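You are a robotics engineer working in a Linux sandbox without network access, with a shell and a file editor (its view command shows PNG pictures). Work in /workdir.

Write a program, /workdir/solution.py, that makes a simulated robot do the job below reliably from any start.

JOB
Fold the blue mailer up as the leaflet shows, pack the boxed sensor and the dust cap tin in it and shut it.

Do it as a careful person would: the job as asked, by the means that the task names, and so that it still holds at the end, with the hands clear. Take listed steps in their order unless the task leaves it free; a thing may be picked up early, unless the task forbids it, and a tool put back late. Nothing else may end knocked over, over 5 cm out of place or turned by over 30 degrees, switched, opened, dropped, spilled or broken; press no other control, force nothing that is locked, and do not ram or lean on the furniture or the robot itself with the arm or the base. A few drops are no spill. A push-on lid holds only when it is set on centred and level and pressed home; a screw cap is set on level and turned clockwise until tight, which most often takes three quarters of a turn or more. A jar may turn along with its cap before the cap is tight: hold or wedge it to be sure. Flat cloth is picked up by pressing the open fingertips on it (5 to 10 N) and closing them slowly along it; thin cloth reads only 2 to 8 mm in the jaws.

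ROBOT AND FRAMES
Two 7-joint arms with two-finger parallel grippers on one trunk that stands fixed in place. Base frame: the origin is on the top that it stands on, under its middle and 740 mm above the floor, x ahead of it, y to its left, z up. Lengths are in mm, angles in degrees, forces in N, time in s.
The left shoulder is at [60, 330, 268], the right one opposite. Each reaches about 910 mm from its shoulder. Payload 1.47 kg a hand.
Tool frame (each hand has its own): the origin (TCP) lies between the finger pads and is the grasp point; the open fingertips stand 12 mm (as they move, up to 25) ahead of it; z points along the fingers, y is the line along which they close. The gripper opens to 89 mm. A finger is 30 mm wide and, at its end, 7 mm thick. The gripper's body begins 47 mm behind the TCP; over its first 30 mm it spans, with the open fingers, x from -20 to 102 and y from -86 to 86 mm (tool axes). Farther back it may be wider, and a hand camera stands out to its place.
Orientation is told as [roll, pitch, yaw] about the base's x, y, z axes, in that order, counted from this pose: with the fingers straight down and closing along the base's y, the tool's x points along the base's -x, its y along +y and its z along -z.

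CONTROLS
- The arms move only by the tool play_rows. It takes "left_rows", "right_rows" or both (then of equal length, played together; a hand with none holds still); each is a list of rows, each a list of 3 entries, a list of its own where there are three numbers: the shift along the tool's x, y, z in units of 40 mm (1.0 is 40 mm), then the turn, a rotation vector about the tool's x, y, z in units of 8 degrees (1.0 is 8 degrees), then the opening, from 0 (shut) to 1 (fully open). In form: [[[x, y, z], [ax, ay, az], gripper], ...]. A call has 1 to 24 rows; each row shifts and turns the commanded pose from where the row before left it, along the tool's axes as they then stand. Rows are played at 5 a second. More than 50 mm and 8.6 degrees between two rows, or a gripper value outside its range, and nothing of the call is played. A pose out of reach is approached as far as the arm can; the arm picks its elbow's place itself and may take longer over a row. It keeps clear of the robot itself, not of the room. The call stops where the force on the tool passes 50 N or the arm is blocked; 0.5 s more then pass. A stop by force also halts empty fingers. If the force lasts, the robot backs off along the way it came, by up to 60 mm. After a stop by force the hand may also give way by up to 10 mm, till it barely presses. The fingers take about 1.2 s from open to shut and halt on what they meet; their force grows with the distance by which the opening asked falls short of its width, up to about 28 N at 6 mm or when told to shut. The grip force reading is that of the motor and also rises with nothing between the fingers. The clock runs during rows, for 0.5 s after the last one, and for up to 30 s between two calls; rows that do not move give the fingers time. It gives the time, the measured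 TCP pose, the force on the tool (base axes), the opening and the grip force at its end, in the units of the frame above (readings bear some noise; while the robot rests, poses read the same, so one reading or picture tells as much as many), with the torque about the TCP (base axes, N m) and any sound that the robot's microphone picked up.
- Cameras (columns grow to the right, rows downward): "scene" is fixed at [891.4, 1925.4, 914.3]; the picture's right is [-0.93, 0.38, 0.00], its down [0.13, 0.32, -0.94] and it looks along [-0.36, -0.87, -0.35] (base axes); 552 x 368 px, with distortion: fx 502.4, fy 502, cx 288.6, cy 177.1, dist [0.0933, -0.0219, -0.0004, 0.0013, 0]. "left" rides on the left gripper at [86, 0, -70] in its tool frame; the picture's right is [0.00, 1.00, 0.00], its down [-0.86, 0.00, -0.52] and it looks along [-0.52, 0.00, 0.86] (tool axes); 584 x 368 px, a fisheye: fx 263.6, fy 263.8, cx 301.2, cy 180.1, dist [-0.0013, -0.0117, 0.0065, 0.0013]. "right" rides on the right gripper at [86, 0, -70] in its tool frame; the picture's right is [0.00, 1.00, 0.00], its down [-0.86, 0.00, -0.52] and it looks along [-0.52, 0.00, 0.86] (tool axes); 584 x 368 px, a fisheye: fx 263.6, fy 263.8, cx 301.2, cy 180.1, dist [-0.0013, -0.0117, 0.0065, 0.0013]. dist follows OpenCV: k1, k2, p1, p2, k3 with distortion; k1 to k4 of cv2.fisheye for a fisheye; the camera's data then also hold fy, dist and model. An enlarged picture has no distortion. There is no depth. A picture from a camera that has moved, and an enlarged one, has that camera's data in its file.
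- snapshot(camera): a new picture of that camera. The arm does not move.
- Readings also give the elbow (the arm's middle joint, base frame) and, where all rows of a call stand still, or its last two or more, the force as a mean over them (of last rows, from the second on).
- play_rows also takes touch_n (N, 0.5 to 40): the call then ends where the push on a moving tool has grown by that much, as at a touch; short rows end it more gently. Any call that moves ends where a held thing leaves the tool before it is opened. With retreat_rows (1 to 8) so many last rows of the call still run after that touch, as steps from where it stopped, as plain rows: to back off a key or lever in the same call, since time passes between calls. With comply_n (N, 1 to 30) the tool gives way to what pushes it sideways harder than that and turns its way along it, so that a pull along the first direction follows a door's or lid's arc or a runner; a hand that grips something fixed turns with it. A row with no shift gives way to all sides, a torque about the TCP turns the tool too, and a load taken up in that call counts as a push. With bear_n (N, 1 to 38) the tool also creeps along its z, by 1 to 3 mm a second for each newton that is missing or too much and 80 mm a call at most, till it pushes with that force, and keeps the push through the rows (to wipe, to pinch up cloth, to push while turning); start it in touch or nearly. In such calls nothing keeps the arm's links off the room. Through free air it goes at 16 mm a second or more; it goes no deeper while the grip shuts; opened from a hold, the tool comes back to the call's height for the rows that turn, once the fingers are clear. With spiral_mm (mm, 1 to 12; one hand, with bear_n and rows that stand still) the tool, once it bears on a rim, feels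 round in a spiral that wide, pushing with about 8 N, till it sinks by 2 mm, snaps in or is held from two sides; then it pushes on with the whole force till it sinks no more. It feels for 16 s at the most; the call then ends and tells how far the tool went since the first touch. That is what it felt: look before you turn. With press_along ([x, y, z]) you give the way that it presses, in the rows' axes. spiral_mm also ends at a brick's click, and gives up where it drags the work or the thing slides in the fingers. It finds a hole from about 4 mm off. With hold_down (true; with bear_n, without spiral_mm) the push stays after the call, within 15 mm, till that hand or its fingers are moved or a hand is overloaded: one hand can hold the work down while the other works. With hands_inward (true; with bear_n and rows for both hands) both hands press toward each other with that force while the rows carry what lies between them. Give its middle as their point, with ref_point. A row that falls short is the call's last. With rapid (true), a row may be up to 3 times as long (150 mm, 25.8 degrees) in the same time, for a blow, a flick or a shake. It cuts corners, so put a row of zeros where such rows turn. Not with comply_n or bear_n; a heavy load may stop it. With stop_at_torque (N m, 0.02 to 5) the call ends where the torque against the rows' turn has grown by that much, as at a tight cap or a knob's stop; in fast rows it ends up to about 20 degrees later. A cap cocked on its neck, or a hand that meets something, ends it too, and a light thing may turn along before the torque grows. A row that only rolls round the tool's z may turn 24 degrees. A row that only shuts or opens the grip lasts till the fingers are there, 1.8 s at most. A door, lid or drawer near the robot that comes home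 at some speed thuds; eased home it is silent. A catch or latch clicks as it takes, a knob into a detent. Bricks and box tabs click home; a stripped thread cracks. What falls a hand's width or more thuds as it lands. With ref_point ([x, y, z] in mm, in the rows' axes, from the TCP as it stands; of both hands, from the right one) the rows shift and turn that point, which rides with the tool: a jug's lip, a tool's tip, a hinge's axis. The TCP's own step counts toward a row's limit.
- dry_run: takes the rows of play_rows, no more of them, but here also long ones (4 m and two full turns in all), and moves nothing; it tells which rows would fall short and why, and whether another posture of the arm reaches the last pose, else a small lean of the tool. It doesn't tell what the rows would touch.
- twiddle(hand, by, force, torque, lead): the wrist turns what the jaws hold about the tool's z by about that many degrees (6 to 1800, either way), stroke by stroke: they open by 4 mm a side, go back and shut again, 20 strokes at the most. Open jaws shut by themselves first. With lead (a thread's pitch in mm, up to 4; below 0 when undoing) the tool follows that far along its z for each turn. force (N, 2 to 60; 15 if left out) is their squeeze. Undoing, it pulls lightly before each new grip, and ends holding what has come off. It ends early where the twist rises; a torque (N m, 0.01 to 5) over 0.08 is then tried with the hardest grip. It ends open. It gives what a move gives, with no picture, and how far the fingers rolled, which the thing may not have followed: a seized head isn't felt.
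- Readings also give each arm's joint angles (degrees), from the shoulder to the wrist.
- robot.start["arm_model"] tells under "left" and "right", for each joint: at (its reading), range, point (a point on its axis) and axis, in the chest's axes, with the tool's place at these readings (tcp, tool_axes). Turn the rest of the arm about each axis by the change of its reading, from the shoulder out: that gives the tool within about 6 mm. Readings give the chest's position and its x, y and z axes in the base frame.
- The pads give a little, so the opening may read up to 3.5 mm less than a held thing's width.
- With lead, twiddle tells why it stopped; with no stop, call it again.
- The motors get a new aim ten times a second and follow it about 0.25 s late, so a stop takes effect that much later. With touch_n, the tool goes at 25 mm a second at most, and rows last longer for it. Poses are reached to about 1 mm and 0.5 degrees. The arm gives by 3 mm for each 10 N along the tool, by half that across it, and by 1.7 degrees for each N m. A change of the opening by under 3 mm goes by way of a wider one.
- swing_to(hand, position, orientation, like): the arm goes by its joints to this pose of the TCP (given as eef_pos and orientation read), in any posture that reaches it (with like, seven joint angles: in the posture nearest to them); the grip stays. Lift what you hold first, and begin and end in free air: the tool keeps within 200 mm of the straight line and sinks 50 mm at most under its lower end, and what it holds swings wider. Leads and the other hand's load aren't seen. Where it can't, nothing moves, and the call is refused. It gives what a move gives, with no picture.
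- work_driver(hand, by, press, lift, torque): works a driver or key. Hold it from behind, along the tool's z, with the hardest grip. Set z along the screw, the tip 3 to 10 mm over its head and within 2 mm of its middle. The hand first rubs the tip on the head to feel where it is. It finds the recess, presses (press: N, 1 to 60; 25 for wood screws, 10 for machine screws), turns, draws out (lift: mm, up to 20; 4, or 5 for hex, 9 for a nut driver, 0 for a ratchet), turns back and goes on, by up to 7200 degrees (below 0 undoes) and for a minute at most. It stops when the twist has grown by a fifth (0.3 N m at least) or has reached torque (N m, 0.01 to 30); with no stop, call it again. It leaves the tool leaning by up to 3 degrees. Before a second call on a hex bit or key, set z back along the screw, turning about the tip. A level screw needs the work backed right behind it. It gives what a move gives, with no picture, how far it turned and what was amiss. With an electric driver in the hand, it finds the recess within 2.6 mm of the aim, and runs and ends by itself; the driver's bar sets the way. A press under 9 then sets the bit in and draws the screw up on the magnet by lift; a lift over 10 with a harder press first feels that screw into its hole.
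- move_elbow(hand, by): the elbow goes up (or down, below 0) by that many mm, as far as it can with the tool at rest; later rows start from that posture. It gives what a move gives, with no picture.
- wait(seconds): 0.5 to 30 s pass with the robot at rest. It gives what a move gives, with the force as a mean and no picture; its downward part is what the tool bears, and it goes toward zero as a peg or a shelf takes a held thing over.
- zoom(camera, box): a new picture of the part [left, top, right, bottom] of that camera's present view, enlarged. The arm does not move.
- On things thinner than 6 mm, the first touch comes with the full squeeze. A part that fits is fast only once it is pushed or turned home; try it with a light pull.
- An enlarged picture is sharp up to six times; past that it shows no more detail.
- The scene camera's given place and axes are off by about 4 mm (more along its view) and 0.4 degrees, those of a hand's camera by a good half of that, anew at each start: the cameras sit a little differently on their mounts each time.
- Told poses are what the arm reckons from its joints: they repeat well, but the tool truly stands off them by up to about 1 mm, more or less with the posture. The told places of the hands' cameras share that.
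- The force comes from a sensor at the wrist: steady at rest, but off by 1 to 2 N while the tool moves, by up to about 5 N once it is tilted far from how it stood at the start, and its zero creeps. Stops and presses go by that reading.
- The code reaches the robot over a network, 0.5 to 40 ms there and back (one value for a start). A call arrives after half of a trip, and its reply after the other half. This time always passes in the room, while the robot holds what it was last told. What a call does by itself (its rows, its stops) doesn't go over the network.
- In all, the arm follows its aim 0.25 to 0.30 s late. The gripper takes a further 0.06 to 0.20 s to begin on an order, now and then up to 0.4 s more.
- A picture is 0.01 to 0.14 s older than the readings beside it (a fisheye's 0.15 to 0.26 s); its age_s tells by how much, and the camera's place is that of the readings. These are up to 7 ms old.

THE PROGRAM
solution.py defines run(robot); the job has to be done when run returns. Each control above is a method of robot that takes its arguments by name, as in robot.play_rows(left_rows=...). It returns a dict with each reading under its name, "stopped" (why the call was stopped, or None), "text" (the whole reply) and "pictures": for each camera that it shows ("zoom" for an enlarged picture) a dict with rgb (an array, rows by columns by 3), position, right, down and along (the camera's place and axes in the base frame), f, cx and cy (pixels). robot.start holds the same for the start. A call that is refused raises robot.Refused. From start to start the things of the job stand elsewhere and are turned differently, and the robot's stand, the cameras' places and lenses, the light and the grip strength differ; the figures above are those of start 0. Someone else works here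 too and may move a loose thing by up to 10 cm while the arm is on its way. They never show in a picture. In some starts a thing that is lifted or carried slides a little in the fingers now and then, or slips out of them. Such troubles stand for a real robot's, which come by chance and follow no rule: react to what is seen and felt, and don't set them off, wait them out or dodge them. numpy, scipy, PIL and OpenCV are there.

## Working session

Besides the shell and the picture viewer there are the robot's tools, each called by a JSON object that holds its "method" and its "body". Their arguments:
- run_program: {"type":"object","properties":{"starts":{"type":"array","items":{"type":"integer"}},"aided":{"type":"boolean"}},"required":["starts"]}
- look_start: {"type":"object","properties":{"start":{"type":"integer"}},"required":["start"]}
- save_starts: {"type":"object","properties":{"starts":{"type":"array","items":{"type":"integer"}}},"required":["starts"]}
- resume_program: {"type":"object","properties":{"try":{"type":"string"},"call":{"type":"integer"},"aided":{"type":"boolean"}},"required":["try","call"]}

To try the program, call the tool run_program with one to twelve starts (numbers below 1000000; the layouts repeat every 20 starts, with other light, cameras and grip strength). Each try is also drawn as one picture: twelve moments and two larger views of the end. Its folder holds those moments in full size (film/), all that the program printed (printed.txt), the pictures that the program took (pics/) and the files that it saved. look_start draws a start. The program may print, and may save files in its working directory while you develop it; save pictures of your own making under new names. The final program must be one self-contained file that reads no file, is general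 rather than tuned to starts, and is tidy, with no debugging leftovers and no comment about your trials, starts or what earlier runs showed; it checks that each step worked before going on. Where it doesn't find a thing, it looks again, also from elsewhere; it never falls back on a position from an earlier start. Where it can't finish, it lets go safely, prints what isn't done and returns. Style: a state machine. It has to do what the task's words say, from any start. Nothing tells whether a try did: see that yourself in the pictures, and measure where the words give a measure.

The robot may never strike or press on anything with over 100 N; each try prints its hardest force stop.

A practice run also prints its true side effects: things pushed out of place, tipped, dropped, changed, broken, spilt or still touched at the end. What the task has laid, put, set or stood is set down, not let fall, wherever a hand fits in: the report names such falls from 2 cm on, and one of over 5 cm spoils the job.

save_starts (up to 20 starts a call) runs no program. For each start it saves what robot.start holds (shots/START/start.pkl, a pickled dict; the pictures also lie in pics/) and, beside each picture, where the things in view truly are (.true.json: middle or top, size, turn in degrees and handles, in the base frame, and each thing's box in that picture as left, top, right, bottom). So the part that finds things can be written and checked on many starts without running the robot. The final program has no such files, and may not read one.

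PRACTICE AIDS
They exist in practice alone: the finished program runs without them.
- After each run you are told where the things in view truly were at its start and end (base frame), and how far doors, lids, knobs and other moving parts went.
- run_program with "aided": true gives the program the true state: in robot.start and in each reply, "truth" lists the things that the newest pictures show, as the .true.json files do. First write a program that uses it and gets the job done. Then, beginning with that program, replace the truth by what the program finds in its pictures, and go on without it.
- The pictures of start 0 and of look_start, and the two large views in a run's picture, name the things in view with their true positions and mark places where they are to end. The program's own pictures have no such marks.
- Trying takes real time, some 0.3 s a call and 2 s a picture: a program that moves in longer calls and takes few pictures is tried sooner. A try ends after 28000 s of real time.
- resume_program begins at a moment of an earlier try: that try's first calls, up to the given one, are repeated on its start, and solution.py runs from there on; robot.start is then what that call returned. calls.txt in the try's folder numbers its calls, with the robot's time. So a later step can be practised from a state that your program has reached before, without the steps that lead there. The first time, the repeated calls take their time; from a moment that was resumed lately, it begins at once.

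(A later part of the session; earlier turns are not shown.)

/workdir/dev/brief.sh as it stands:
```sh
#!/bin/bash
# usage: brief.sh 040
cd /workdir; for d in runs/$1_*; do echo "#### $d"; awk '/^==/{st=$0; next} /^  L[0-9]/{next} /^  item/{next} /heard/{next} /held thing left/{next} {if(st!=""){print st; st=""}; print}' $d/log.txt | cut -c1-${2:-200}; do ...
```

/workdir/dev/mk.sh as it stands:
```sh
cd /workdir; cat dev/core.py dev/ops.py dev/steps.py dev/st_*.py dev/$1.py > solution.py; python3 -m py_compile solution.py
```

{"method": "run_program", "body": {"starts": [2,6,13,14,16,18,0,5], "aided": true}}

```text
start 2: the program ran to its end; ended at 1016 s after 660 calls; force stops 3, the hardest at 50 N; side effects: none; picture: runs/057_start2/film.png
truly, at the start (base frame, mm): blue mailer middle [223.0, 203.0, 2.0], turned 41.0 degrees; boxed sensor middle [146.0, -41.0, 10.0], turned 140.0 degrees; blue mailer inside top [221.0, 206.0, 3.0], turned 41.0 degrees; dust cap tin middle [209.0, -164.0, 9.0], turned -14.0 degrees; blue mailer right inner wall middle [364.0, 326.0, 2.0], turned to 0.0 degrees (shut 90.0, open 0.0); blue mailer right wall top middle [339.0, 304.0, 2.0], turned to 0.0 degrees (shut 90.0, open 0.0); blue mailer right back ear middle [251.0, 337.0, 2.0], turned to 0.0 degrees (shut 90.0, open 0.0); blue mailer right outer wall middle [313.0, 282.0, 2.0], turned to -0.0 degrees (shut 90.0, open 0.0); blue mailer right lid wing middle [189.0, 394.0, 2.0], turned to 0.0 degrees (shut 90.0, open 0.0); blue mailer right front ear middle [360.0, 213.0, 2.0], turned to -0.0 degrees (shut 90.0, open 0.0); blue mailer front wall middle [279.0, 140.0, 2.0], turned to 0.0 degrees (shut 90.0, open 0.0); blue mailer back wall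 middle [168.0, 267.0, 2.0], turned to -0.0 degrees (shut 90.0, open 0.0); blue mailer lid middle [114.0, 329.0, 2.0], turned to -0.0 degrees (shut 90.0, open 0.0); blue mailer left front ear middle [196.0, 70.0, 2.0], turned to -0.0 degrees (shut 90.0, open 0.0); blue mailer tuck flap middle [62.0, 388.0, 2.0], turned to -0.0 degrees (shut 90.0, open 0.0)
truly, at the end (base frame, mm): blue mailer right wall top middle [226.0, 153.0, 62.0], turned to 92.4 degrees (shut 90.0, open 0.0); blue mailer right front ear middle [252.0, 168.0, 31.0], turned to 89.5 degrees (shut 90.0, open 0.0)
truly, parts that move: blue mailer right inner wall turns from 90 (shut) to 0 (open) degrees: 0 at the start, -0.1 to 109.1 on the way, 86.9 at the end; blue mailer right wall top turns from 90 (shut) to 0 (open) degrees: 0 at the start, -0.4 to 97.1 on the way, 92.4 at the end; blue mailer right back ear turns from 90 (shut) to 0 (open) degrees: 0 at the start, -27.8 to 154.2 on the way, 89.5 at the end; blue mailer right outer wall turns from 90 (shut) to 0 (open) degrees: -0 at the start, -0 to 90.4 on the way, 89.6 at the end; blue mailer right lid wing turns from 90 (shut) to 0 (open) degrees: 0 at the start, 0 to 164.7 on the way, 96.7 at the end; blue mailer right front ear turns from 90 (shut) to 0 (open) degrees: -0 at the start, -18.6 to 161.4 on the way, 89.5 at the end; blue mailer front wall turns from 90 (shut) to 0 (open) degrees: 0 at the start, 0 to 144.7 on the way, 89.1 at the end; blue mailer back wall turns from 90 (shut) to 0 (open) degrees: -0 at the start, -0 to 148.1 on the way, 91.3 at the end

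start 6: the program ran to its end; ended at 762 s after 481 calls; force stops 0; side effects: none; picture: runs/057_start6/film.png
truly, at the start (base frame, mm): blue mailer middle [211.0, 130.0, 2.0], turned 90.0 degrees; boxed sensor middle [317.0, -60.0, 10.0], turned 67.0 degrees; blue mailer inside top [207.0, 130.0, 3.0], turned 90.0 degrees; dust cap tin middle [302.0, -199.0, 9.0], turned 39.0 degrees; blue mailer right front ear middle [293.0, 239.0, 2.0], turned to -0.0 degrees (shut 90.0, open 0.0); blue mailer front wall middle [295.0, 131.0, 2.0], turned to 0.0 degrees (shut 90.0, open 0.0); blue mailer right wall top middle [210.0, 283.0, 2.0], turned to 0.0 degrees (shut 90.0, open 0.0); blue mailer right outer wall middle [211.0, 249.0, 2.0], turned to -0.0 degrees (shut 90.0, open 0.0); blue mailer right inner wall middle [210.0, 317.0, 2.0], turned to 0.0 degrees (shut 90.0, open 0.0); blue mailer left inner wall middle [212.0, -56.0, 2.0], turned to 0.0 degrees (shut 90.0, open 0.0); blue mailer left front ear middle [295.0, 23.0, 2.0], turned to -0.0 degrees (shut 90.0, open 0.0); blue mailer left wall top middle [212.0, -22.0, 2.0], turned to 0.0 degrees (shut 90.0, open 0.0); blue mailer left outer wall middle [212.0, 11.0, 2.0], turned to -0.0 degrees (shut 90.0, open 0.0); blue mailer right back ear middle [128.0, 238.0, 2.0], turned to 0.0 degrees (shut 90.0, open 0.0); blue mailer back wall middle [127.0, 130.0, 2.0], turned to -0.0 degrees (shut 90.0, open 0.0); blue mailer left back ear middle [129.0, 21.0, 2.0], turned to 0.0 degrees (shut 90.0, open 0.0)
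truly, at the end (base frame, mm): blue mailer right wall top middle [222.0, 153.0, 63.0], turned to 90.8 degrees (shut 90.0, open 0.0); blue mailer right front ear middle [248.0, 169.0, 31.0], turned to 89.5 degrees (shut 90.0, open 0.0)
truly, parts that move: blue mailer right front ear turns from 90 (shut) to 0 (open) degrees: -0 at the start, -19.2 to 163.7 on the way, 89.5 at the end; blue mailer front wall turns from 90 (shut) to 0 (open) degrees: 0 at the start, 0 to 144.9 on the way, 89.1 at the end; blue mailer right wall top turns from 90 (shut) to 0 (open) degrees: 0 at the start, -0.4 to 97.7 on the way, 90.8 at the end; blue mailer right outer wall turns from 90 (shut) to 0 (open) degrees: -0 at the start, -0 to 90.5 on the way, 89.5 at the end; blue mailer right inner wall turns from 90 (shut) to 0 (open) degrees: 0 at the start, 0 to 109.2 on the way, 88.6 at the end; blue mailer left inner wall turns from 90 (shut) to 0 (open) degrees: 0 at the start, 0 to 110.2 on the way, 89.8 at the end; blue mailer left front ear turns from 90 (shut) to 0 (open) degrees: -0 at the start, -19.2 to 159.1 on the way, 89.5 at the end; blue mailer left wall top turns from 90 (shut) to 0 (open) degrees: 0 at the start, -0.1 to 96.5 on the way, 89.5 at the end

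start 13: the program ran to its end; ended at 735 s after 449 calls; force stops 0; side effects: none; picture: runs/057_start13/film.png
truly, at the start (base frame, mm): blue mailer middle [205.0, 85.0, 2.0], turned 107.0 degrees; boxed sensor middle [188.0, -208.0, 10.0], turned 163.0 degrees; blue mailer inside top [202.0, 84.0, 3.0], turned 107.0 degrees; dust cap tin middle [101.0, -92.0, 11.0], turned -47.0 degrees; blue mailer front wall middle [285.0, 110.0, 2.0], turned to -0.0 degrees (shut 90.0, open 0.0); blue mailer right front ear middle [252.0, 213.0, 2.0], turned to -0.0 degrees (shut 90.0, open 0.0); blue mailer left inner wall middle [261.0, -93.0, 2.0], turned to 0.0 degrees (shut 90.0, open 0.0); blue mailer left front ear middle [317.0, 6.0, 2.0], turned to -0.0 degrees (shut 90.0, open 0.0); blue mailer left wall top middle [251.0, -61.0, 2.0], turned to 0.0 degrees (shut 90.0, open 0.0); blue mailer left outer wall middle [241.0, -29.0, 2.0], turned to 0.0 degrees (shut 90.0, open 0.0); blue mailer right outer wall middle [170.0, 198.0, 2.0], turned to -0.0 degrees (shut 90.0, open 0.0); blue mailer right wall top middle [160.0, 231.0, 2.0], turned to 0.0 degrees (shut 90.0, open 0.0); blue mailer left back ear middle [159.0, -43.0, 2.0], turned to 0.0 degrees (shut 90.0, open 0.0); blue mailer right inner wall middle [150.0, 263.0, 2.0], turned to 0.0 degrees (shut 90.0, open 0.0); blue mailer back wall middle [125.0, 60.0, 2.0], turned to -0.0 degrees (shut 90.0, open 0.0); blue mailer right back ear middle [94.0, 164.0, 2.0], turned to 0.0 degrees (shut 90.0, open 0.0)
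truly, at the end (base frame, mm): blue mailer right wall top middle [227.0, 153.0, 62.0], turned to 92.7 degrees (shut 90.0, open 0.0); blue mailer right front ear middle [254.0, 168.0, 31.0], turned to 89.5 degrees (shut 90.0, open 0.0)
truly, parts that move: blue mailer front wall turns from 90 (shut) to 0 (open) degrees: -0 at the start, -0 to 144.6 on the way, 89.1 at the end; blue mailer right front ear turns from 90 (shut) to 0 (open) degrees: -0 at the start, -18.5 to 162 on the way, 89.5 at the end; blue mailer left inner wall turns from 90 (shut) to 0 (open) degrees: 0 at the start, 0 to 110.3 on the way, 86.8 at the end; blue mailer left front ear turns from 90 (shut) to 0 (open) degrees: -0 at the start, -18.5 to 160.8 on the way, 89.5 at the end; blue mailer left wall top turns from 90 (shut) to 0 (open) degrees: 0 at the start, 0 to 96.4 on the way, 92.5 at the end; blue mailer left outer wall turns from 90 (shut) to 0 (open) degrees: 0 at the start, -0.2 to 90.4 on the way, 89.6 at the end; blue mailer right outer wall turns from 90 (shut) to 0 (open) degrees: -0 at the start, -0 to 90.5 on the way, 89.6 at the end; blue mailer right wall top turns from 90 (shut) to 0 (open) degrees: 0 at the start, -0.4 to 97.5 on the way, 92.7 at the end

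start 14: the program ran to its end; ended at 1004 s after 652 calls; force stops 2, the hardest at 50 N; side effects: none; picture: runs/057_start14/film.png
truly, at the start (base frame, mm): blue mailer middle [147.0, 163.0, 2.0], turned 59.0 degrees; boxed sensor middle [189.0, -192.0, 10.0], turned 147.0 degrees; blue mailer inside top [144.0, 165.0, 3.0], turned 59.0 degrees; dust cap tin middle [99.0, 9.0, 12.0], turned 115.0 degrees; blue mailer front wall middle [219.0, 121.0, 2.0], turned to 0.0 degrees (shut 90.0, open 0.0); blue mailer right front ear middle [274.0, 214.0, 2.0], turned to -0.0 degrees (shut 90.0, open 0.0); blue mailer right inner wall middle [243.0, 323.0, 2.0], turned to 0.0 degrees (shut 90.0, open 0.0); blue mailer left front ear middle [163.0, 28.0, 2.0], turned to -0.0 degrees (shut 90.0, open 0.0); blue mailer right wall top middle [226.0, 295.0, 2.0], turned to 0.0 degrees (shut 90.0, open 0.0); blue mailer right outer wall middle [208.0, 266.0, 2.0], turned to -0.0 degrees (shut 90.0, open 0.0); blue mailer right back ear middle [132.0, 299.0, 2.0], turned to 0.0 degrees (shut 90.0, open 0.0); blue mailer left outer wall middle [86.0, 61.0, 2.0], turned to -0.0 degrees (shut 90.0, open 0.0); blue mailer left wall top middle [69.0, 32.0, 2.0], turned to 0.0 degrees (shut 90.0, open 0.0); blue mailer left inner wall middle [52.0, 4.0, 2.0], turned to 0.0 degrees (shut 90.0, open 0.0)
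truly, at the end (base frame, mm): blue mailer lid middle [196.0, 41.0, 92.0], turned to 53.5 degrees (shut 90.0, open 0.0); blue mailer tuck flap middle [254.0, 76.0, 115.0], turned to 50.6 degrees (shut 90.0, open 0.0); blue mailer left lid wing middle [245.0, -16.0, 75.0], turned to 98.3 degrees (shut 90.0, open 0.0); blue mailer right wall top middle [160.0, 119.0, 63.0], turned to 87.1 degrees (shut 90.0, open 0.0); blue mailer left wall top middle [248.0, -27.0, 62.0], turned to 92.5 degrees (shut 90.0, open 0.0); blue mailer back wall middle [159.0, 19.0, 32.0], turned to 91.3 degrees (shut 90.0, open 0.0); blue mailer front wall middle [249.0, 73.0, 32.0], turned to 91.3 degrees (shut 90.0, open 0.0); blue mailer left outer wall middle [249.0, -30.0, 32.0], turned to 89.6 degrees (shut 90.0, open 0.0)
truly, parts that move: blue mailer front wall turns from 90 (shut) to 0 (open) degrees: 0 at the start, 0 to 144.2 on the way, 91.3 at the end; blue mailer right front ear turns from 90 (shut) to 0 (open) degrees: -0 at the start, -17.5 to 160.2 on the way, 89.5 at the end; blue mailer right inner wall turns from 90 (shut) to 0 (open) degrees: 0 at the start, 0 to 109.5 on the way, 92.2 at the end; blue mailer left front ear turns from 90 (shut) to 0 (open) degrees: -0 at the start, -17.5 to 159.2 on the way, 89.5 at the end; blue mailer right wall top turns from 90 (shut) to 0 (open) degrees: 0 at the start, -0.4 to 97.1 on the way, 87.1 at the end; blue mailer right outer wall turns from 90 (shut) to 0 (open) degrees: -0 at the start, -0 to 90.5 on the way, 89.6 at the end; blue mailer right back ear turns from 90 (shut) to 0 (open) degrees: 0 at the start, -27.8 to 154.2 on the way, 89.5 at the end; blue mailer left outer wall turns from 90 (shut) to 0 (open) degrees: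 -0 at the start, -1.8 to 90.4 on the way, 89.6 at the end

start 16: the program ran to its end; ended at 793 s after 485 calls; force stops 0; side effects: none; picture: runs/057_start16/film.png
truly, at the start (base frame, mm): blue mailer middle [284.0, 242.0, 2.0], turned 88.0 degrees; boxed sensor middle [309.0, -129.0, 10.0], turned 92.0 degrees; blue mailer inside top [280.0, 242.0, 3.0], turned 88.0 degrees; dust cap tin middle [371.0, -35.0, 9.0], turned 134.0 degrees; blue mailer right front ear middle [370.0, 347.0, 2.0], turned to -0.0 degrees (shut 90.0, open 0.0); blue mailer right wall top middle [289.0, 394.0, 2.0], turned to 0.0 degrees (shut 90.0, open 0.0); blue mailer right inner wall middle [291.0, 428.0, 2.0], turned to 0.0 degrees (shut 90.0, open 0.0); blue mailer right outer wall middle [288.0, 361.0, 2.0], turned to -0.0 degrees (shut 90.0, open 0.0); blue mailer front wall middle [368.0, 239.0, 2.0], turned to 0.0 degrees (shut 90.0, open 0.0); blue mailer left inner wall middle [278.0, 56.0, 2.0], turned to 0.0 degrees (shut 90.0, open 0.0); blue mailer right back ear middle [205.0, 353.0, 2.0], turned to 0.0 degrees (shut 90.0, open 0.0); blue mailer left wall top middle [279.0, 89.0, 2.0], turned to 0.0 degrees (shut 90.0, open 0.0); blue mailer left front ear middle [363.0, 130.0, 2.0], turned to -0.0 degrees (shut 90.0, open 0.0); blue mailer left outer wall middle [280.0, 123.0, 2.0], turned to -0.0 degrees (shut 90.0, open 0.0); blue mailer back wall middle [200.0, 244.0, 2.0], turned to -0.0 degrees (shut 90.0, open 0.0); blue mailer left back ear middle [198.0, 136.0, 2.0], turned to 0.0 degrees (shut 90.0, open 0.0)
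truly, at the end (base frame, mm): blue mailer right wall top middle [226.0, 154.0, 62.0], turned to 92.6 degrees (shut 90.0, open 0.0); blue mailer right front ear middle [253.0, 169.0, 31.0], turned to 89.5 degrees (shut 90.0, open 0.0)
truly, parts that move: blue mailer right front ear turns from 90 (shut) to 0 (open) degrees: -0 at the start, -17.3 to 159.8 on the way, 89.5 at the end; blue mailer right wall top turns from 90 (shut) to 0 (open) degrees: 0 at the start, -0.5 to 97.9 on the way, 92.6 at the end; blue mailer right inner wall turns from 90 (shut) to 0 (open) degrees: 0 at the start, 0 to 109.3 on the way, 86.7 at the end; blue mailer right outer wall turns from 90 (shut) to 0 (open) degrees: -0 at the start, -0 to 90.4 on the way, 89.6 at the end; blue mailer front wall turns from 90 (shut) to 0 (open) degrees: 0 at the start, 0 to 144.1 on the way, 89.1 at the end; blue mailer left inner wall turns from 90 (shut) to 0 (open) degrees: 0 at the start, 0 to 109.7 on the way, 86.7 at the end; blue mailer right back ear turns from 90 (shut) to 0 (open) degrees: 0 at the start, -27.8 to 155.4 on the way, 89.5 at the end; blue mailer left wall top turns from 90 (shut) to 0 (open) degrees: 0 at the start, -0.1 to 97.8 on the way, 92.6 at the end

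start 18: the program ran to its end; ended at 768 s after 479 calls; force stops 0; side effects: none; picture: runs/057_start18/film.png
truly, at the start (base frame, mm): blue mailer middle [216.0, 234.0, 2.0], turned 89.0 degrees; boxed sensor middle [260.0, -192.0, 10.0], turned 95.0 degrees; blue mailer inside top [212.0, 235.0, 3.0], turned 89.0 degrees; dust cap tin middle [285.0, -87.0, 9.0], turned -70.0 degrees; blue mailer front wall middle [300.0, 233.0, 2.0], turned to 0.0 degrees (shut 90.0, open 0.0); blue mailer right front ear middle [301.0, 341.0, 2.0], turned to -0.0 degrees (shut 90.0, open 0.0); blue mailer right outer wall middle [219.0, 353.0, 2.0], turned to -0.0 degrees (shut 90.0, open 0.0); blue mailer left front ear middle [297.0, 124.0, 2.0], turned to -0.0 degrees (shut 90.0, open 0.0); blue mailer right wall top middle [220.0, 387.0, 2.0], turned to 0.0 degrees (shut 90.0, open 0.0); blue mailer right inner wall middle [220.0, 421.0, 2.0], turned to 0.0 degrees (shut 90.0, open 0.0); blue mailer left outer wall middle [214.0, 115.0, 2.0], turned to -0.0 degrees (shut 90.0, open 0.0); blue mailer back wall middle [132.0, 236.0, 2.0], turned to -0.0 degrees (shut 90.0, open 0.0); blue mailer right back ear middle [136.0, 345.0, 2.0], turned to 0.0 degrees (shut 90.0, open 0.0); blue mailer left wall top middle [213.0, 82.0, 2.0], turned to 0.0 degrees (shut 90.0, open 0.0); blue mailer left inner wall middle [212.0, 48.0, 2.0], turned to 0.0 degrees (shut 90.0, open 0.0); blue mailer left back ear middle [131.0, 128.0, 2.0], turned to 0.0 degrees (shut 90.0, open 0.0)
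truly, at the end (base frame, mm): blue mailer right wall top middle [225.0, 153.0, 63.0], turned to 89.0 degrees (shut 90.0, open 0.0)
truly, parts that move: blue mailer front wall turns from 90 (shut) to 0 (open) degrees: 0 at the start, 0 to 138.2 on the way, 89.1 at the end; blue mailer right front ear turns from 90 (shut) to 0 (open) degrees: -0 at the start, -4.8 to 158.5 on the way, 89.5 at the end; blue mailer right outer wall turns from 90 (shut) to 0 (open) degrees: -0 at the start, -0 to 90.4 on the way, 89.5 at the end; blue mailer left front ear turns from 90 (shut) to 0 (open) degrees: -0 at the start, -4.8 to 160.1 on the way, 89.5 at the end; blue mailer right wall top turns from 90 (shut) to 0 (open) degrees: 0 at the start, -0.4 to 97.9 on the way, 89 at the end; blue mailer right inner wall turns from 90 (shut) to 0 (open) degrees: 0 at the start, 0 to 109.4 on the way, 90.3 at the end; blue mailer left outer wall turns from 90 (shut) to 0 (open) degrees: -0 at the start, -0 to 90.4 on the way, 89.6 at the end; blue mailer back wall turns from 90 (shut) to 0 (open) degrees: -0 at the start, -0 to 148.4 on the way, 91.3 at the end

start 0: the program ran to its end; ended at 763 s after 475 calls; force stops 0; side effects: none; picture: runs/057_start0/film.png
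truly, at the start (base frame, mm): blue mailer middle [199.0, 81.0, 2.0], turned 126.0 degrees; boxed sensor middle [225.0, -218.0, 10.0], turned -41.0 degrees; blue mailer inside top [196.0, 79.0, 3.0], turned 126.0 degrees; dust cap tin middle [240.0, -320.0, 9.0], turned -59.0 degrees; blue mailer left front ear middle [330.0, 42.0, 2.0], turned to -0.0 degrees (shut 90.0, open 0.0); blue mailer left wall top middle [289.0, -42.0, 2.0], turned to 0.0 degrees (shut 90.0, open 0.0); blue mailer left outer wall middle [269.0, -15.0, 2.0], turned to -0.0 degrees (shut 90.0, open 0.0); blue mailer left inner wall middle [309.0, -69.0, 2.0], turned to 0.0 degrees (shut 90.0, open 0.0); blue mailer front wall middle [267.0, 131.0, 2.0], turned to 0.0 degrees (shut 90.0, open 0.0); blue mailer left back ear middle [196.0, -55.0, 2.0], turned to 0.0 degrees (shut 90.0, open 0.0); blue mailer back wall middle [131.0, 32.0, 2.0], turned to -0.0 degrees (shut 90.0, open 0.0); blue mailer right front ear middle [202.0, 218.0, 2.0], turned to -0.0 degrees (shut 90.0, open 0.0); blue mailer right outer wall middle [129.0, 178.0, 2.0], turned to -0.0 degrees (shut 90.0, open 0.0); blue mailer left lid wing middle [123.0, -97.0, 2.0], turned to 0.0 degrees (shut 90.0, open 0.0); blue mailer right wall top middle [110.0, 205.0, 2.0], turned to 0.0 degrees (shut 90.0, open 0.0); blue mailer lid middle [65.0, -16.0, 2.0], turned to -0.0 degrees (shut 90.0, open 0.0)
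truly, at the end (base frame, mm): blue mailer right wall top middle [226.0, 153.0, 63.0], turned to 89.7 degrees (shut 90.0, open 0.0); blue mailer right front ear middle [252.0, 168.0, 31.0], turned to 89.5 degrees (shut 90.0, open 0.0)
truly, parts that move: blue mailer left front ear turns from 90 (shut) to 0 (open) degrees: -0 at the start, -19.6 to 161.3 on the way, 89.5 at the end; blue mailer left wall top turns from 90 (shut) to 0 (open) degrees: 0 at the start, 0 to 98.3 on the way, 92.6 at the end; blue mailer left outer wall turns from 90 (shut) to 0 (open) degrees: -0 at the start, -0.8 to 90.5 on the way, 89.6 at the end; blue mailer left inner wall turns from 90 (shut) to 0 (open) degrees: 0 at the start, 0 to 109.7 on the way, 86.8 at the end; blue mailer front wall turns from 90 (shut) to 0 (open) degrees: 0 at the start, 0 to 145 on the way, 89.1 at the end; blue mailer left back ear turns from 90 (shut) to 0 (open) degrees: 0 at the start, -27.8 to 151.2 on the way, 89.4 at the end; blue mailer back wall turns from 90 (shut) to 0 (open) degrees: -0 at the start, -0 to 147.9 on the way, 91.3 at the end; blue mailer right front ear turns from 90 (shut) to 0 (open) degrees: -0 at the start, -19.6 to 158.3 on the way, 89.5 at the end

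start 5: the program ran to its end; ended at 74 s after 48 calls; force stops 0; side effects: none; picture: runs/057_start5/film.png
truly, at the start (base frame, mm): blue mailer middle [261.0, 89.0, 2.0], turned 79.0 degrees; boxed sensor middle [69.0, -140.0, 10.0], turned -63.0 degrees; blue mailer inside top [258.0, 90.0, 3.0], turned 79.0 degrees; dust cap tin middle [336.0, -177.0, 9.0], turned 170.0 degrees; blue mailer right front ear middle [364.0, 179.0, 2.0], turned to -0.0 degrees (shut 90.0, open 0.0); blue mailer front wall middle [343.0, 72.0, 2.0], turned to 0.0 degrees (shut 90.0, open 0.0); blue mailer right outer wall middle [285.0, 206.0, 2.0], turned to -0.0 degrees (shut 90.0, open 0.0); blue mailer right wall top middle [292.0, 239.0, 2.0], turned to 0.0 degrees (shut 90.0, open 0.0); blue mailer left front ear middle [321.0, -34.0, 2.0], turned to -0.0 degrees (shut 90.0, open 0.0); blue mailer right inner wall middle [298.0, 271.0, 2.0], turned to 0.0 degrees (shut 90.0, open 0.0); blue mailer left inner wall middle [225.0, -94.0, 2.0], turned to 0.0 degrees (shut 90.0, open 0.0); blue mailer right back ear middle [202.0, 212.0, 2.0], turned to 0.0 degrees (shut 90.0, open 0.0); blue mailer back wall middle [179.0, 106.0, 2.0], turned to -0.0 degrees (shut 90.0, open 0.0); blue mailer left wall top middle [231.0, -61.0, 2.0], turned to 0.0 degrees (shut 90.0, open 0.0); blue mailer left outer wall middle [238.0, -28.0, 2.0], turned to -0.0 degrees (shut 90.0, open 0.0); blue mailer left back ear middle [159.0, -1.0, 2.0], turned to 0.0 degrees (shut 90.0, open 0.0)
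truly, at the end (base frame, mm): blue mailer middle [261.0, 89.0, 2.0], turned 79.0 degrees; boxed sensor middle [69.0, -140.0, 10.0], turned -63.0 degrees; blue mailer inside top [258.0, 90.0, 3.0], turned 79.0 degrees; dust cap tin middle [289.0, -373.0, 9.0], turned 171.0 degrees; blue mailer left inner wall middle [225.0, -94.0, 2.0], turned to 0.0 degrees (shut 90.0, open 0.0); blue mailer left back ear middle [159.0, -1.0, 2.0], turned to 0.0 degrees (shut 90.0, open 0.0); blue mailer left lid wing middle [78.0, 25.0, 2.0], turned to 0.0 degrees (shut 90.0, open 0.0); blue mailer left wall top middle [231.0, -61.0, 2.0], turned to 0.0 degrees (shut 90.0, open 0.0); blue mailer left outer wall middle [238.0, -28.0, 2.0], turned to -0.0 degrees (shut 90.0, open 0.0); blue mailer lid middle [98.0, 122.0, 2.0], turned to -0.0 degrees (shut 90.0, open 0.0); blue mailer back wall middle [179.0, 106.0, 2.0], turned to -0.0 degrees (shut 90.0, open 0.0); blue mailer left front ear middle [321.0, -34.0, 2.0], turned to -0.0 degrees (shut 90.0, open 0.0); blue mailer tuck flap middle [21.0, 137.0, 2.0], turned to -0.0 degrees (shut 90.0, open 0.0); blue mailer front wall middle [343.0, 72.0, 2.0], turned to 0.0 degrees (shut 90.0, open 0.0); blue mailer right lid wing middle [118.0, 219.0, 2.0], turned to 0.0 degrees (shut 90.0, open 0.0); blue mailer right back ear middle [202.0, 212.0, 2.0], turned to 0.0 degrees (shut 90.0, open 0.0)
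truly, parts that move: blue mailer right front ear turns from 90 (shut) to 0 (open) degrees: -0 at the start, -0 to -0 on the way, -0 at the end; blue mailer front wall turns from 90 (shut) to 0 (open) degrees: 0 at the start, 0 to 0 on the way, 0 at the end; blue mailer right outer wall turns from 90 (shut) to 0 (open) degrees: -0 at the start, -0 to -0 on the way, -0 at the end; blue mailer right wall top turns from 90 (shut) to 0 (open) degrees: 0 at the start, 0 to 0 on the way, 0 at the end; blue mailer left front ear turns from 90 (shut) to 0 (open) degrees: -0 at the start, -0 to -0 on the way, -0 at the end; blue mailer right inner wall turns from 90 (shut) to 0 (open) degrees: 0 at the start, 0 to 0 on the way, 0 at the end; blue mailer left inner wall turns from 90 (shut) to 0 (open) degrees: 0 at the start, 0 to 0 on the way, 0 at the end; blue mailer right back ear turns from 90 (shut) to 0 (open) degrees: 0 at the start, 0 to 0 on the way, 0 at the end
```

```bash
cd /workdir; sh dev/brief.sh 057 130 | grep -v "^   <\|^== lock\|^== shut"
```

```text
#### runs/057_start0
== raise the back wall call107 t158.1 real246
The mailer is folded, packed and shut.
end t 763.2 real 1481
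#### runs/057_start13
== raise the back wall call111 t168.4 real259
The mailer is folded, packed and shut.
end t 735.0 real 1454
#### runs/057_start14
== raise the front wall call53 t77.7 real95
    STOP 108.2 stopped in row 2 (left hand): the force on the tool passed its limit a raise_front/drag
Could not raise the front wall: the left hand was stopped: stopped in row 2 (left hand): the force on the tool passed its limit at
== raise the front wall call82 t110.7 real152
    STOP 222.0 stopped in row 2 (right hand): the force on the tool passed its limit  raise_front/lift_front_edge
Could not raise the front wall: the left hand was stopped: stopped in row 2 (right hand): the force on the tool passed its limit a
== raise the back wall call268 t354.6 real563
Could not shut the lid: the lid does not stay shut.
Could not shut the lid: the lid does not stay shut.
Could not shut the lid: the lid does not stay shut.
Not done: shut the lid.
end t 1004.0 real 1834
#### runs/057_start16
== raise the back wall call115 t179.2 real285
The mailer is folded, packed and shut.
end t 793.1 real 1605
#### runs/057_start18
== set the front wall call98 t134.0 real189
    REACH 169.0 set_front/move_hold ['left hand out of reach, approached as far as the arm can: row 8 (row 8: the arm would meet t
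== raise the back wall call124 t182.8 real280
The mailer is folded, packed and shut.
end t 767.7 real 1486
#### runs/057_start2
== raise the front wall call53 t79.2 real101
    STOP 152.9 stopped in row 3 (right hand): the force on the tool passed its limit  raise_front/lift_front_edge
Could not raise the front wall: the left hand was stopped: stopped in row 3 (right hand): the force on the tool passed its limit a
    REACH 158.1 withdraw ["right hand out of reach, approached as far as the arm can: row 4 (row 4: the arm would meet the robot's
== raise the front wall call117 t158.1 real230
    STOP 229.1 stopped in row 3 (right hand): the force on the tool passed its limit  raise_front/lift_front_edge
Could not raise the front wall: the left hand was stopped: stopped in row 3 (right hand): the force on the tool passed its limit a
== raise the back wall call260 t361.8 real576
    STOP 383.6 stopped in row 19 (left hand): the force on the tool passed its limit  raise_back/start_back
Could not raise the back wall: the right hand was stopped: stopped in row 19 (left hand): the force on the tool passed its limit a
== raise the back wall call277 t388.5 real640
The mailer is folded, packed and shut.
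end t 1016.0 real 1892
#### runs/057_start5
== make room call22 t37.1 real54
    refused swing_to it found no way there; nothing moved left [  66. -136.  141.] [ 97.  -3.  -6. 142. -29.  24.  56.]
    REACH 68.0 clear_table/pick/go/travel/travel ['left hand out of reach, approached as far as the arm can: row 21 (row 21: the a
    REACH 68.8 clear_table/pick/go/travel/travel ['left hand out of reach, approached as far as the arm can: row 1 (row 1: the arm
Could not make room: the left hand did not get to its work.
== make room call41 t68.8 real91
    refused swing_to it found no way there; nothing moved left [  65. -135.  145.] [ 97.  -4.  -6. 142. -28.  25.  55.]
    REACH 70.8 clear_table/pick/go/travel/travel ['left hand out of reach, approached as far as the arm can: row 1 (row 1: the arm
    REACH 71.6 clear_table/pick/go/travel/travel ['left hand out of reach, approached as far as the arm can: row 1 (row 1: the arm
Could not make room: the left hand did not get to its work.
== make room call43 t71.6 real94
    refused swing_to it found no way there; nothing moved left [  65. -135.  145.] [ 97.  -4.  -6. 142. -28.  25.  55.]
    REACH 73.0 clear_table/pick/go/travel/travel ['left hand out of reach, approached as far as the arm can: row 1 (row 1: the arm
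    REACH 73.8 clear_table/pick/go/travel/travel ['left hand out of reach, approached as far as the arm can: row 1 (row 1: the arm
Could not make room: the left hand did not get to its work.
Not done: make room, raise the front wall, set the front wall, raise the back wall, fold the left ears, lock the left wall, fold t
end t 73.8 real 96
#### runs/057_start6
== raise the back wall call123 t179.7 real286
The mailer is folded, packed and shut.
end t 762.3 real 1554
```

```bash
cd /workdir; sed -n '/== fold the right wing/,$p' runs/057_start14/log.txt | cut -c1-150 | awk '!/^  L/ || NR<22 || /l[0-9]+\/|t[0-9]+\//' | head -42; echo; sed -n '/== raise the back/,/== fold the left ears/p' runs/057_start2/log.txt | cut -c1-150 | head -8; echo; for s in 14 2; do awk '/== raise the front/{p=1} /== set the front/{exit} p' runs/057_start$s/log.txt | grep -v "refused\|REACH\|Could\|held thing" | sed 's/err.* d0.[0-9]//; s/stopped in row//; s/the force on the tool passed its limit//' | cut -c1-70 | tr '\n' ';' | tr -s ' '; echo; done
```

```text
== fold the right wing call522 t740.6 real1393
  L48 t742 [258. -31.  70.] err[0.5 0.9 0.2] ag0.90 o48497 d0.5 
  L49 t749 [257. -30.  70.] err[0.9 2.5 0.2] ag0.82 o56793 d0.2 
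  L50 t757 [271. -81.  60.] err[ 0.   0.3 -0. ] ag0.86 o42950 d0.8 
  L51 t761 [271. -80.  60.] err[0.6 0.9 0.3] ag0.86 o49393 d0.3 
== fold the tuck flap call551 t782.9 real1480
  L52 t787 [271. -81.  60.] err[-0.2  0.4  0.2] ag0.88 o53581 d0.2 b91/91 l0/-1 w+93/95
  L53 t803 [268. -82.  60.] err[-2.6  1.7  0.1] ag0.84 o55664 d0.3 w+100/95
  L54 t814 [268.  85. 120.] err[ 2.9 -1.3  0.3] tilt1 ag0.86 o49404 d0.4 w+95/95
== fold the left wing call578 t833.7 real1584
== check the flaps call584 t850.6 real1626
  L55 t867 [267.  83. 120.] err[1.6 0.  0.2] ag0.91 o14385 d0.5 t52/54 w-101/99
== shut the lid call593 t866.8 real1659
  L56 t873 [267.  84. 120.] err[ 2.6 -0.4  0.3] ag0.97 o16440 d0.5 
  L57 t908 [259.  78. 120.] err[ 1.4 -0.5 -0.1] ag0.77 o6247 d0.5 l55 t90/51
  L58 t908 [259.  79. 120.] err[ 1.4 -0.5 -0.1] ag0.80 o6221 d0.5 t100/51
  L59 t908 [259.  78. 120.] err[ 1.3 -0.5  0.1] ag0.95 o6759 d0.5 t52/51
  L60 t908 [259.  78. 120.] err[ 1.3 -0.5  0.1] ag0.94 o6770 d0.5 
  L61 t908 [259.  78. 120.] err[ 1.3 -0.4  0.1] ag0.94 o6773 d0.5 
  L62 t915 [259.  78. 120.] err[ 0.9 -0.5 -0.1] ag0.93 o30448 d0.4 l54/54
Could not shut the lid: the lid does not stay shut.
== shut the lid call614 t915.4 real1729
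Could not shut the lid: the lid does not stay shut.
== shut the lid call633 t959.4 real1780
  L76 t1004 [204.  47. 121.] err[ 1.  -0.4  0.1] ag0.94 o31035 d0.4 b90/91 l54/54
Could not shut the lid: the lid does not stay shut.
Not done: shut the lid.
end t 1004.0 real 1834

== raise the back wall call260 t361.8 real576
   <.move(entry[1:], rest=1) F[-1. -2. -0.] O[ 0. -0. -1.] g0 z9> t370 [ 258.  103. -175.] tilt19 f71 fe+-7 fe--7
   <r.move(self.mailer.path([Pose F[0. 0. 0.] O[-1. -2. -0.] g0 z10> t375 [ 275.  110. -176.] tilt5 f86 b3 l2
   <r.bear(HOLD_FORCE) F[ 7. -7. 28.] O[-2. -1. -1.] g0 z2> t380 [ 275.  109. -176.] b9 l6
    STOP 383.6 stopped in row 19 (left hand): the force on the tool passed its limit  raise_back/start_back
Could not raise the back wall: the right hand was stopped: stopped in row 19 (left hand): the force on the tool passed its limit at 50 N (the readings
== raise the back wall call277 t388.5 real640
  L22 t401 [272. 117. 180.] err[-3.3 -0.3 -0.1] tilt18 ag0.53 o15683 d1.0 f84/84 fe+-7/-7 fe--7/-7

== raise the front wall call53 t77.7 real95; L2 t79 [147. 165. 59.] ; L3 t88 [145. 165. 59.] ; STOP 108.2 2 (left hand): a raise_front/drag;== raise the front wall call82 t110.7 real152; L4 t112 [181. 138. 63.] ; L5 t117 [183. 138. 63.] ; L6 t165 [221. 97. 68.] ; L7 t173 [221. 97. 68.] ; L8 t194 [242. 82. 73.] ; L9 t204 [244. 83. 73.] ; L10 t213 [243. 84. 73.] ; STOP 222.0 2 (right hand): raise_front/lift_front_edge;== raise the front wall call177 t227.2 real335; L11 t228 [241. 87. 73.] ; L12 t243 [239. 86. 73.] ; L13 t264 [248. 80. 76.] ; L14 t274 [250. 81. 76.] ; L15 t283 [249. 81. 76.] ; L16 t303 [248. 84. 77.] err[ 1. -1.8 0.5] ag0.87 o150118 d1.2 f1; L17 t312 [247. 83. 76.] f52/49;
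== raise the front wall call53 t79.2 real101; L2 t80 [224. 205. 41.] ; L3 t88 [225. 204. 41.] ; L4 t125 [258. 126. 44.] ; L5 t136 [256. 126. 44.] ; L6 t146 [260. 129. 44.] ; STOP 152.9 3 (right hand): raise_front/lift_front_edge;== raise the front wall call117 t158.1 real230; L7 t159 [258. 130. 44.] ; L8 t174 [257. 130. 44.] ; L9 t197 [255. 86. 50.] ; L10 t209 [253. 86. 50.] ; L11 t218 [255. 89. 50.] ; STOP 229.1 3 (right hand): raise_front/lift_front_edge;== raise the front wall call175 t234.5 real341; L12 t236 [247. 96. 50.] ; L13 t251 [248. 98. 49.] ; L14 t273 [254. 85. 53.] ; L15 t282 [253. 85. 53.] ; L16 t290 [252. 85. 53.] ; L17 t307 [250. 84. 53.] f13/14; L18 t316 [251. 84. 53.] f53/50;
```

```bash
cd /workdir; ls; wc -l src/*; cat src/mk.sh; ls tries 2>/dev/null | tail -20
```

```text
__pycache__
dev
log.txt
pics
runs
shots
solution.py
src
start0
  157 src/a_geom.py
  286 src/b_arm.py
  343 src/c_vision.py
  244 src/d_paths.py
  856 src/e_job.py
    6 src/mk.sh
   24 src/x1.py
  108 src/z_dev.py
 2024 total
#!/bin/bash
# usage: mk.sh [final | 'python settings']
cd /workdir/src
if [ "$1" = final ]; then cat a_geom.py b_arm.py c_vision.py d_paths.py e_job.py > ../solution.py
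else (cat a_geom.py b_arm.py c_vision.py d_paths.py e_job.py; echo "VERBOSE=0; PEEK=(); FAKE=0; RESUME=None; STOP_AT=(); SPLIT=(); ${1:-pass}"; cat z_dev.py) > ../solution.py; fi
python3 -m py_compile ../solution.py
```

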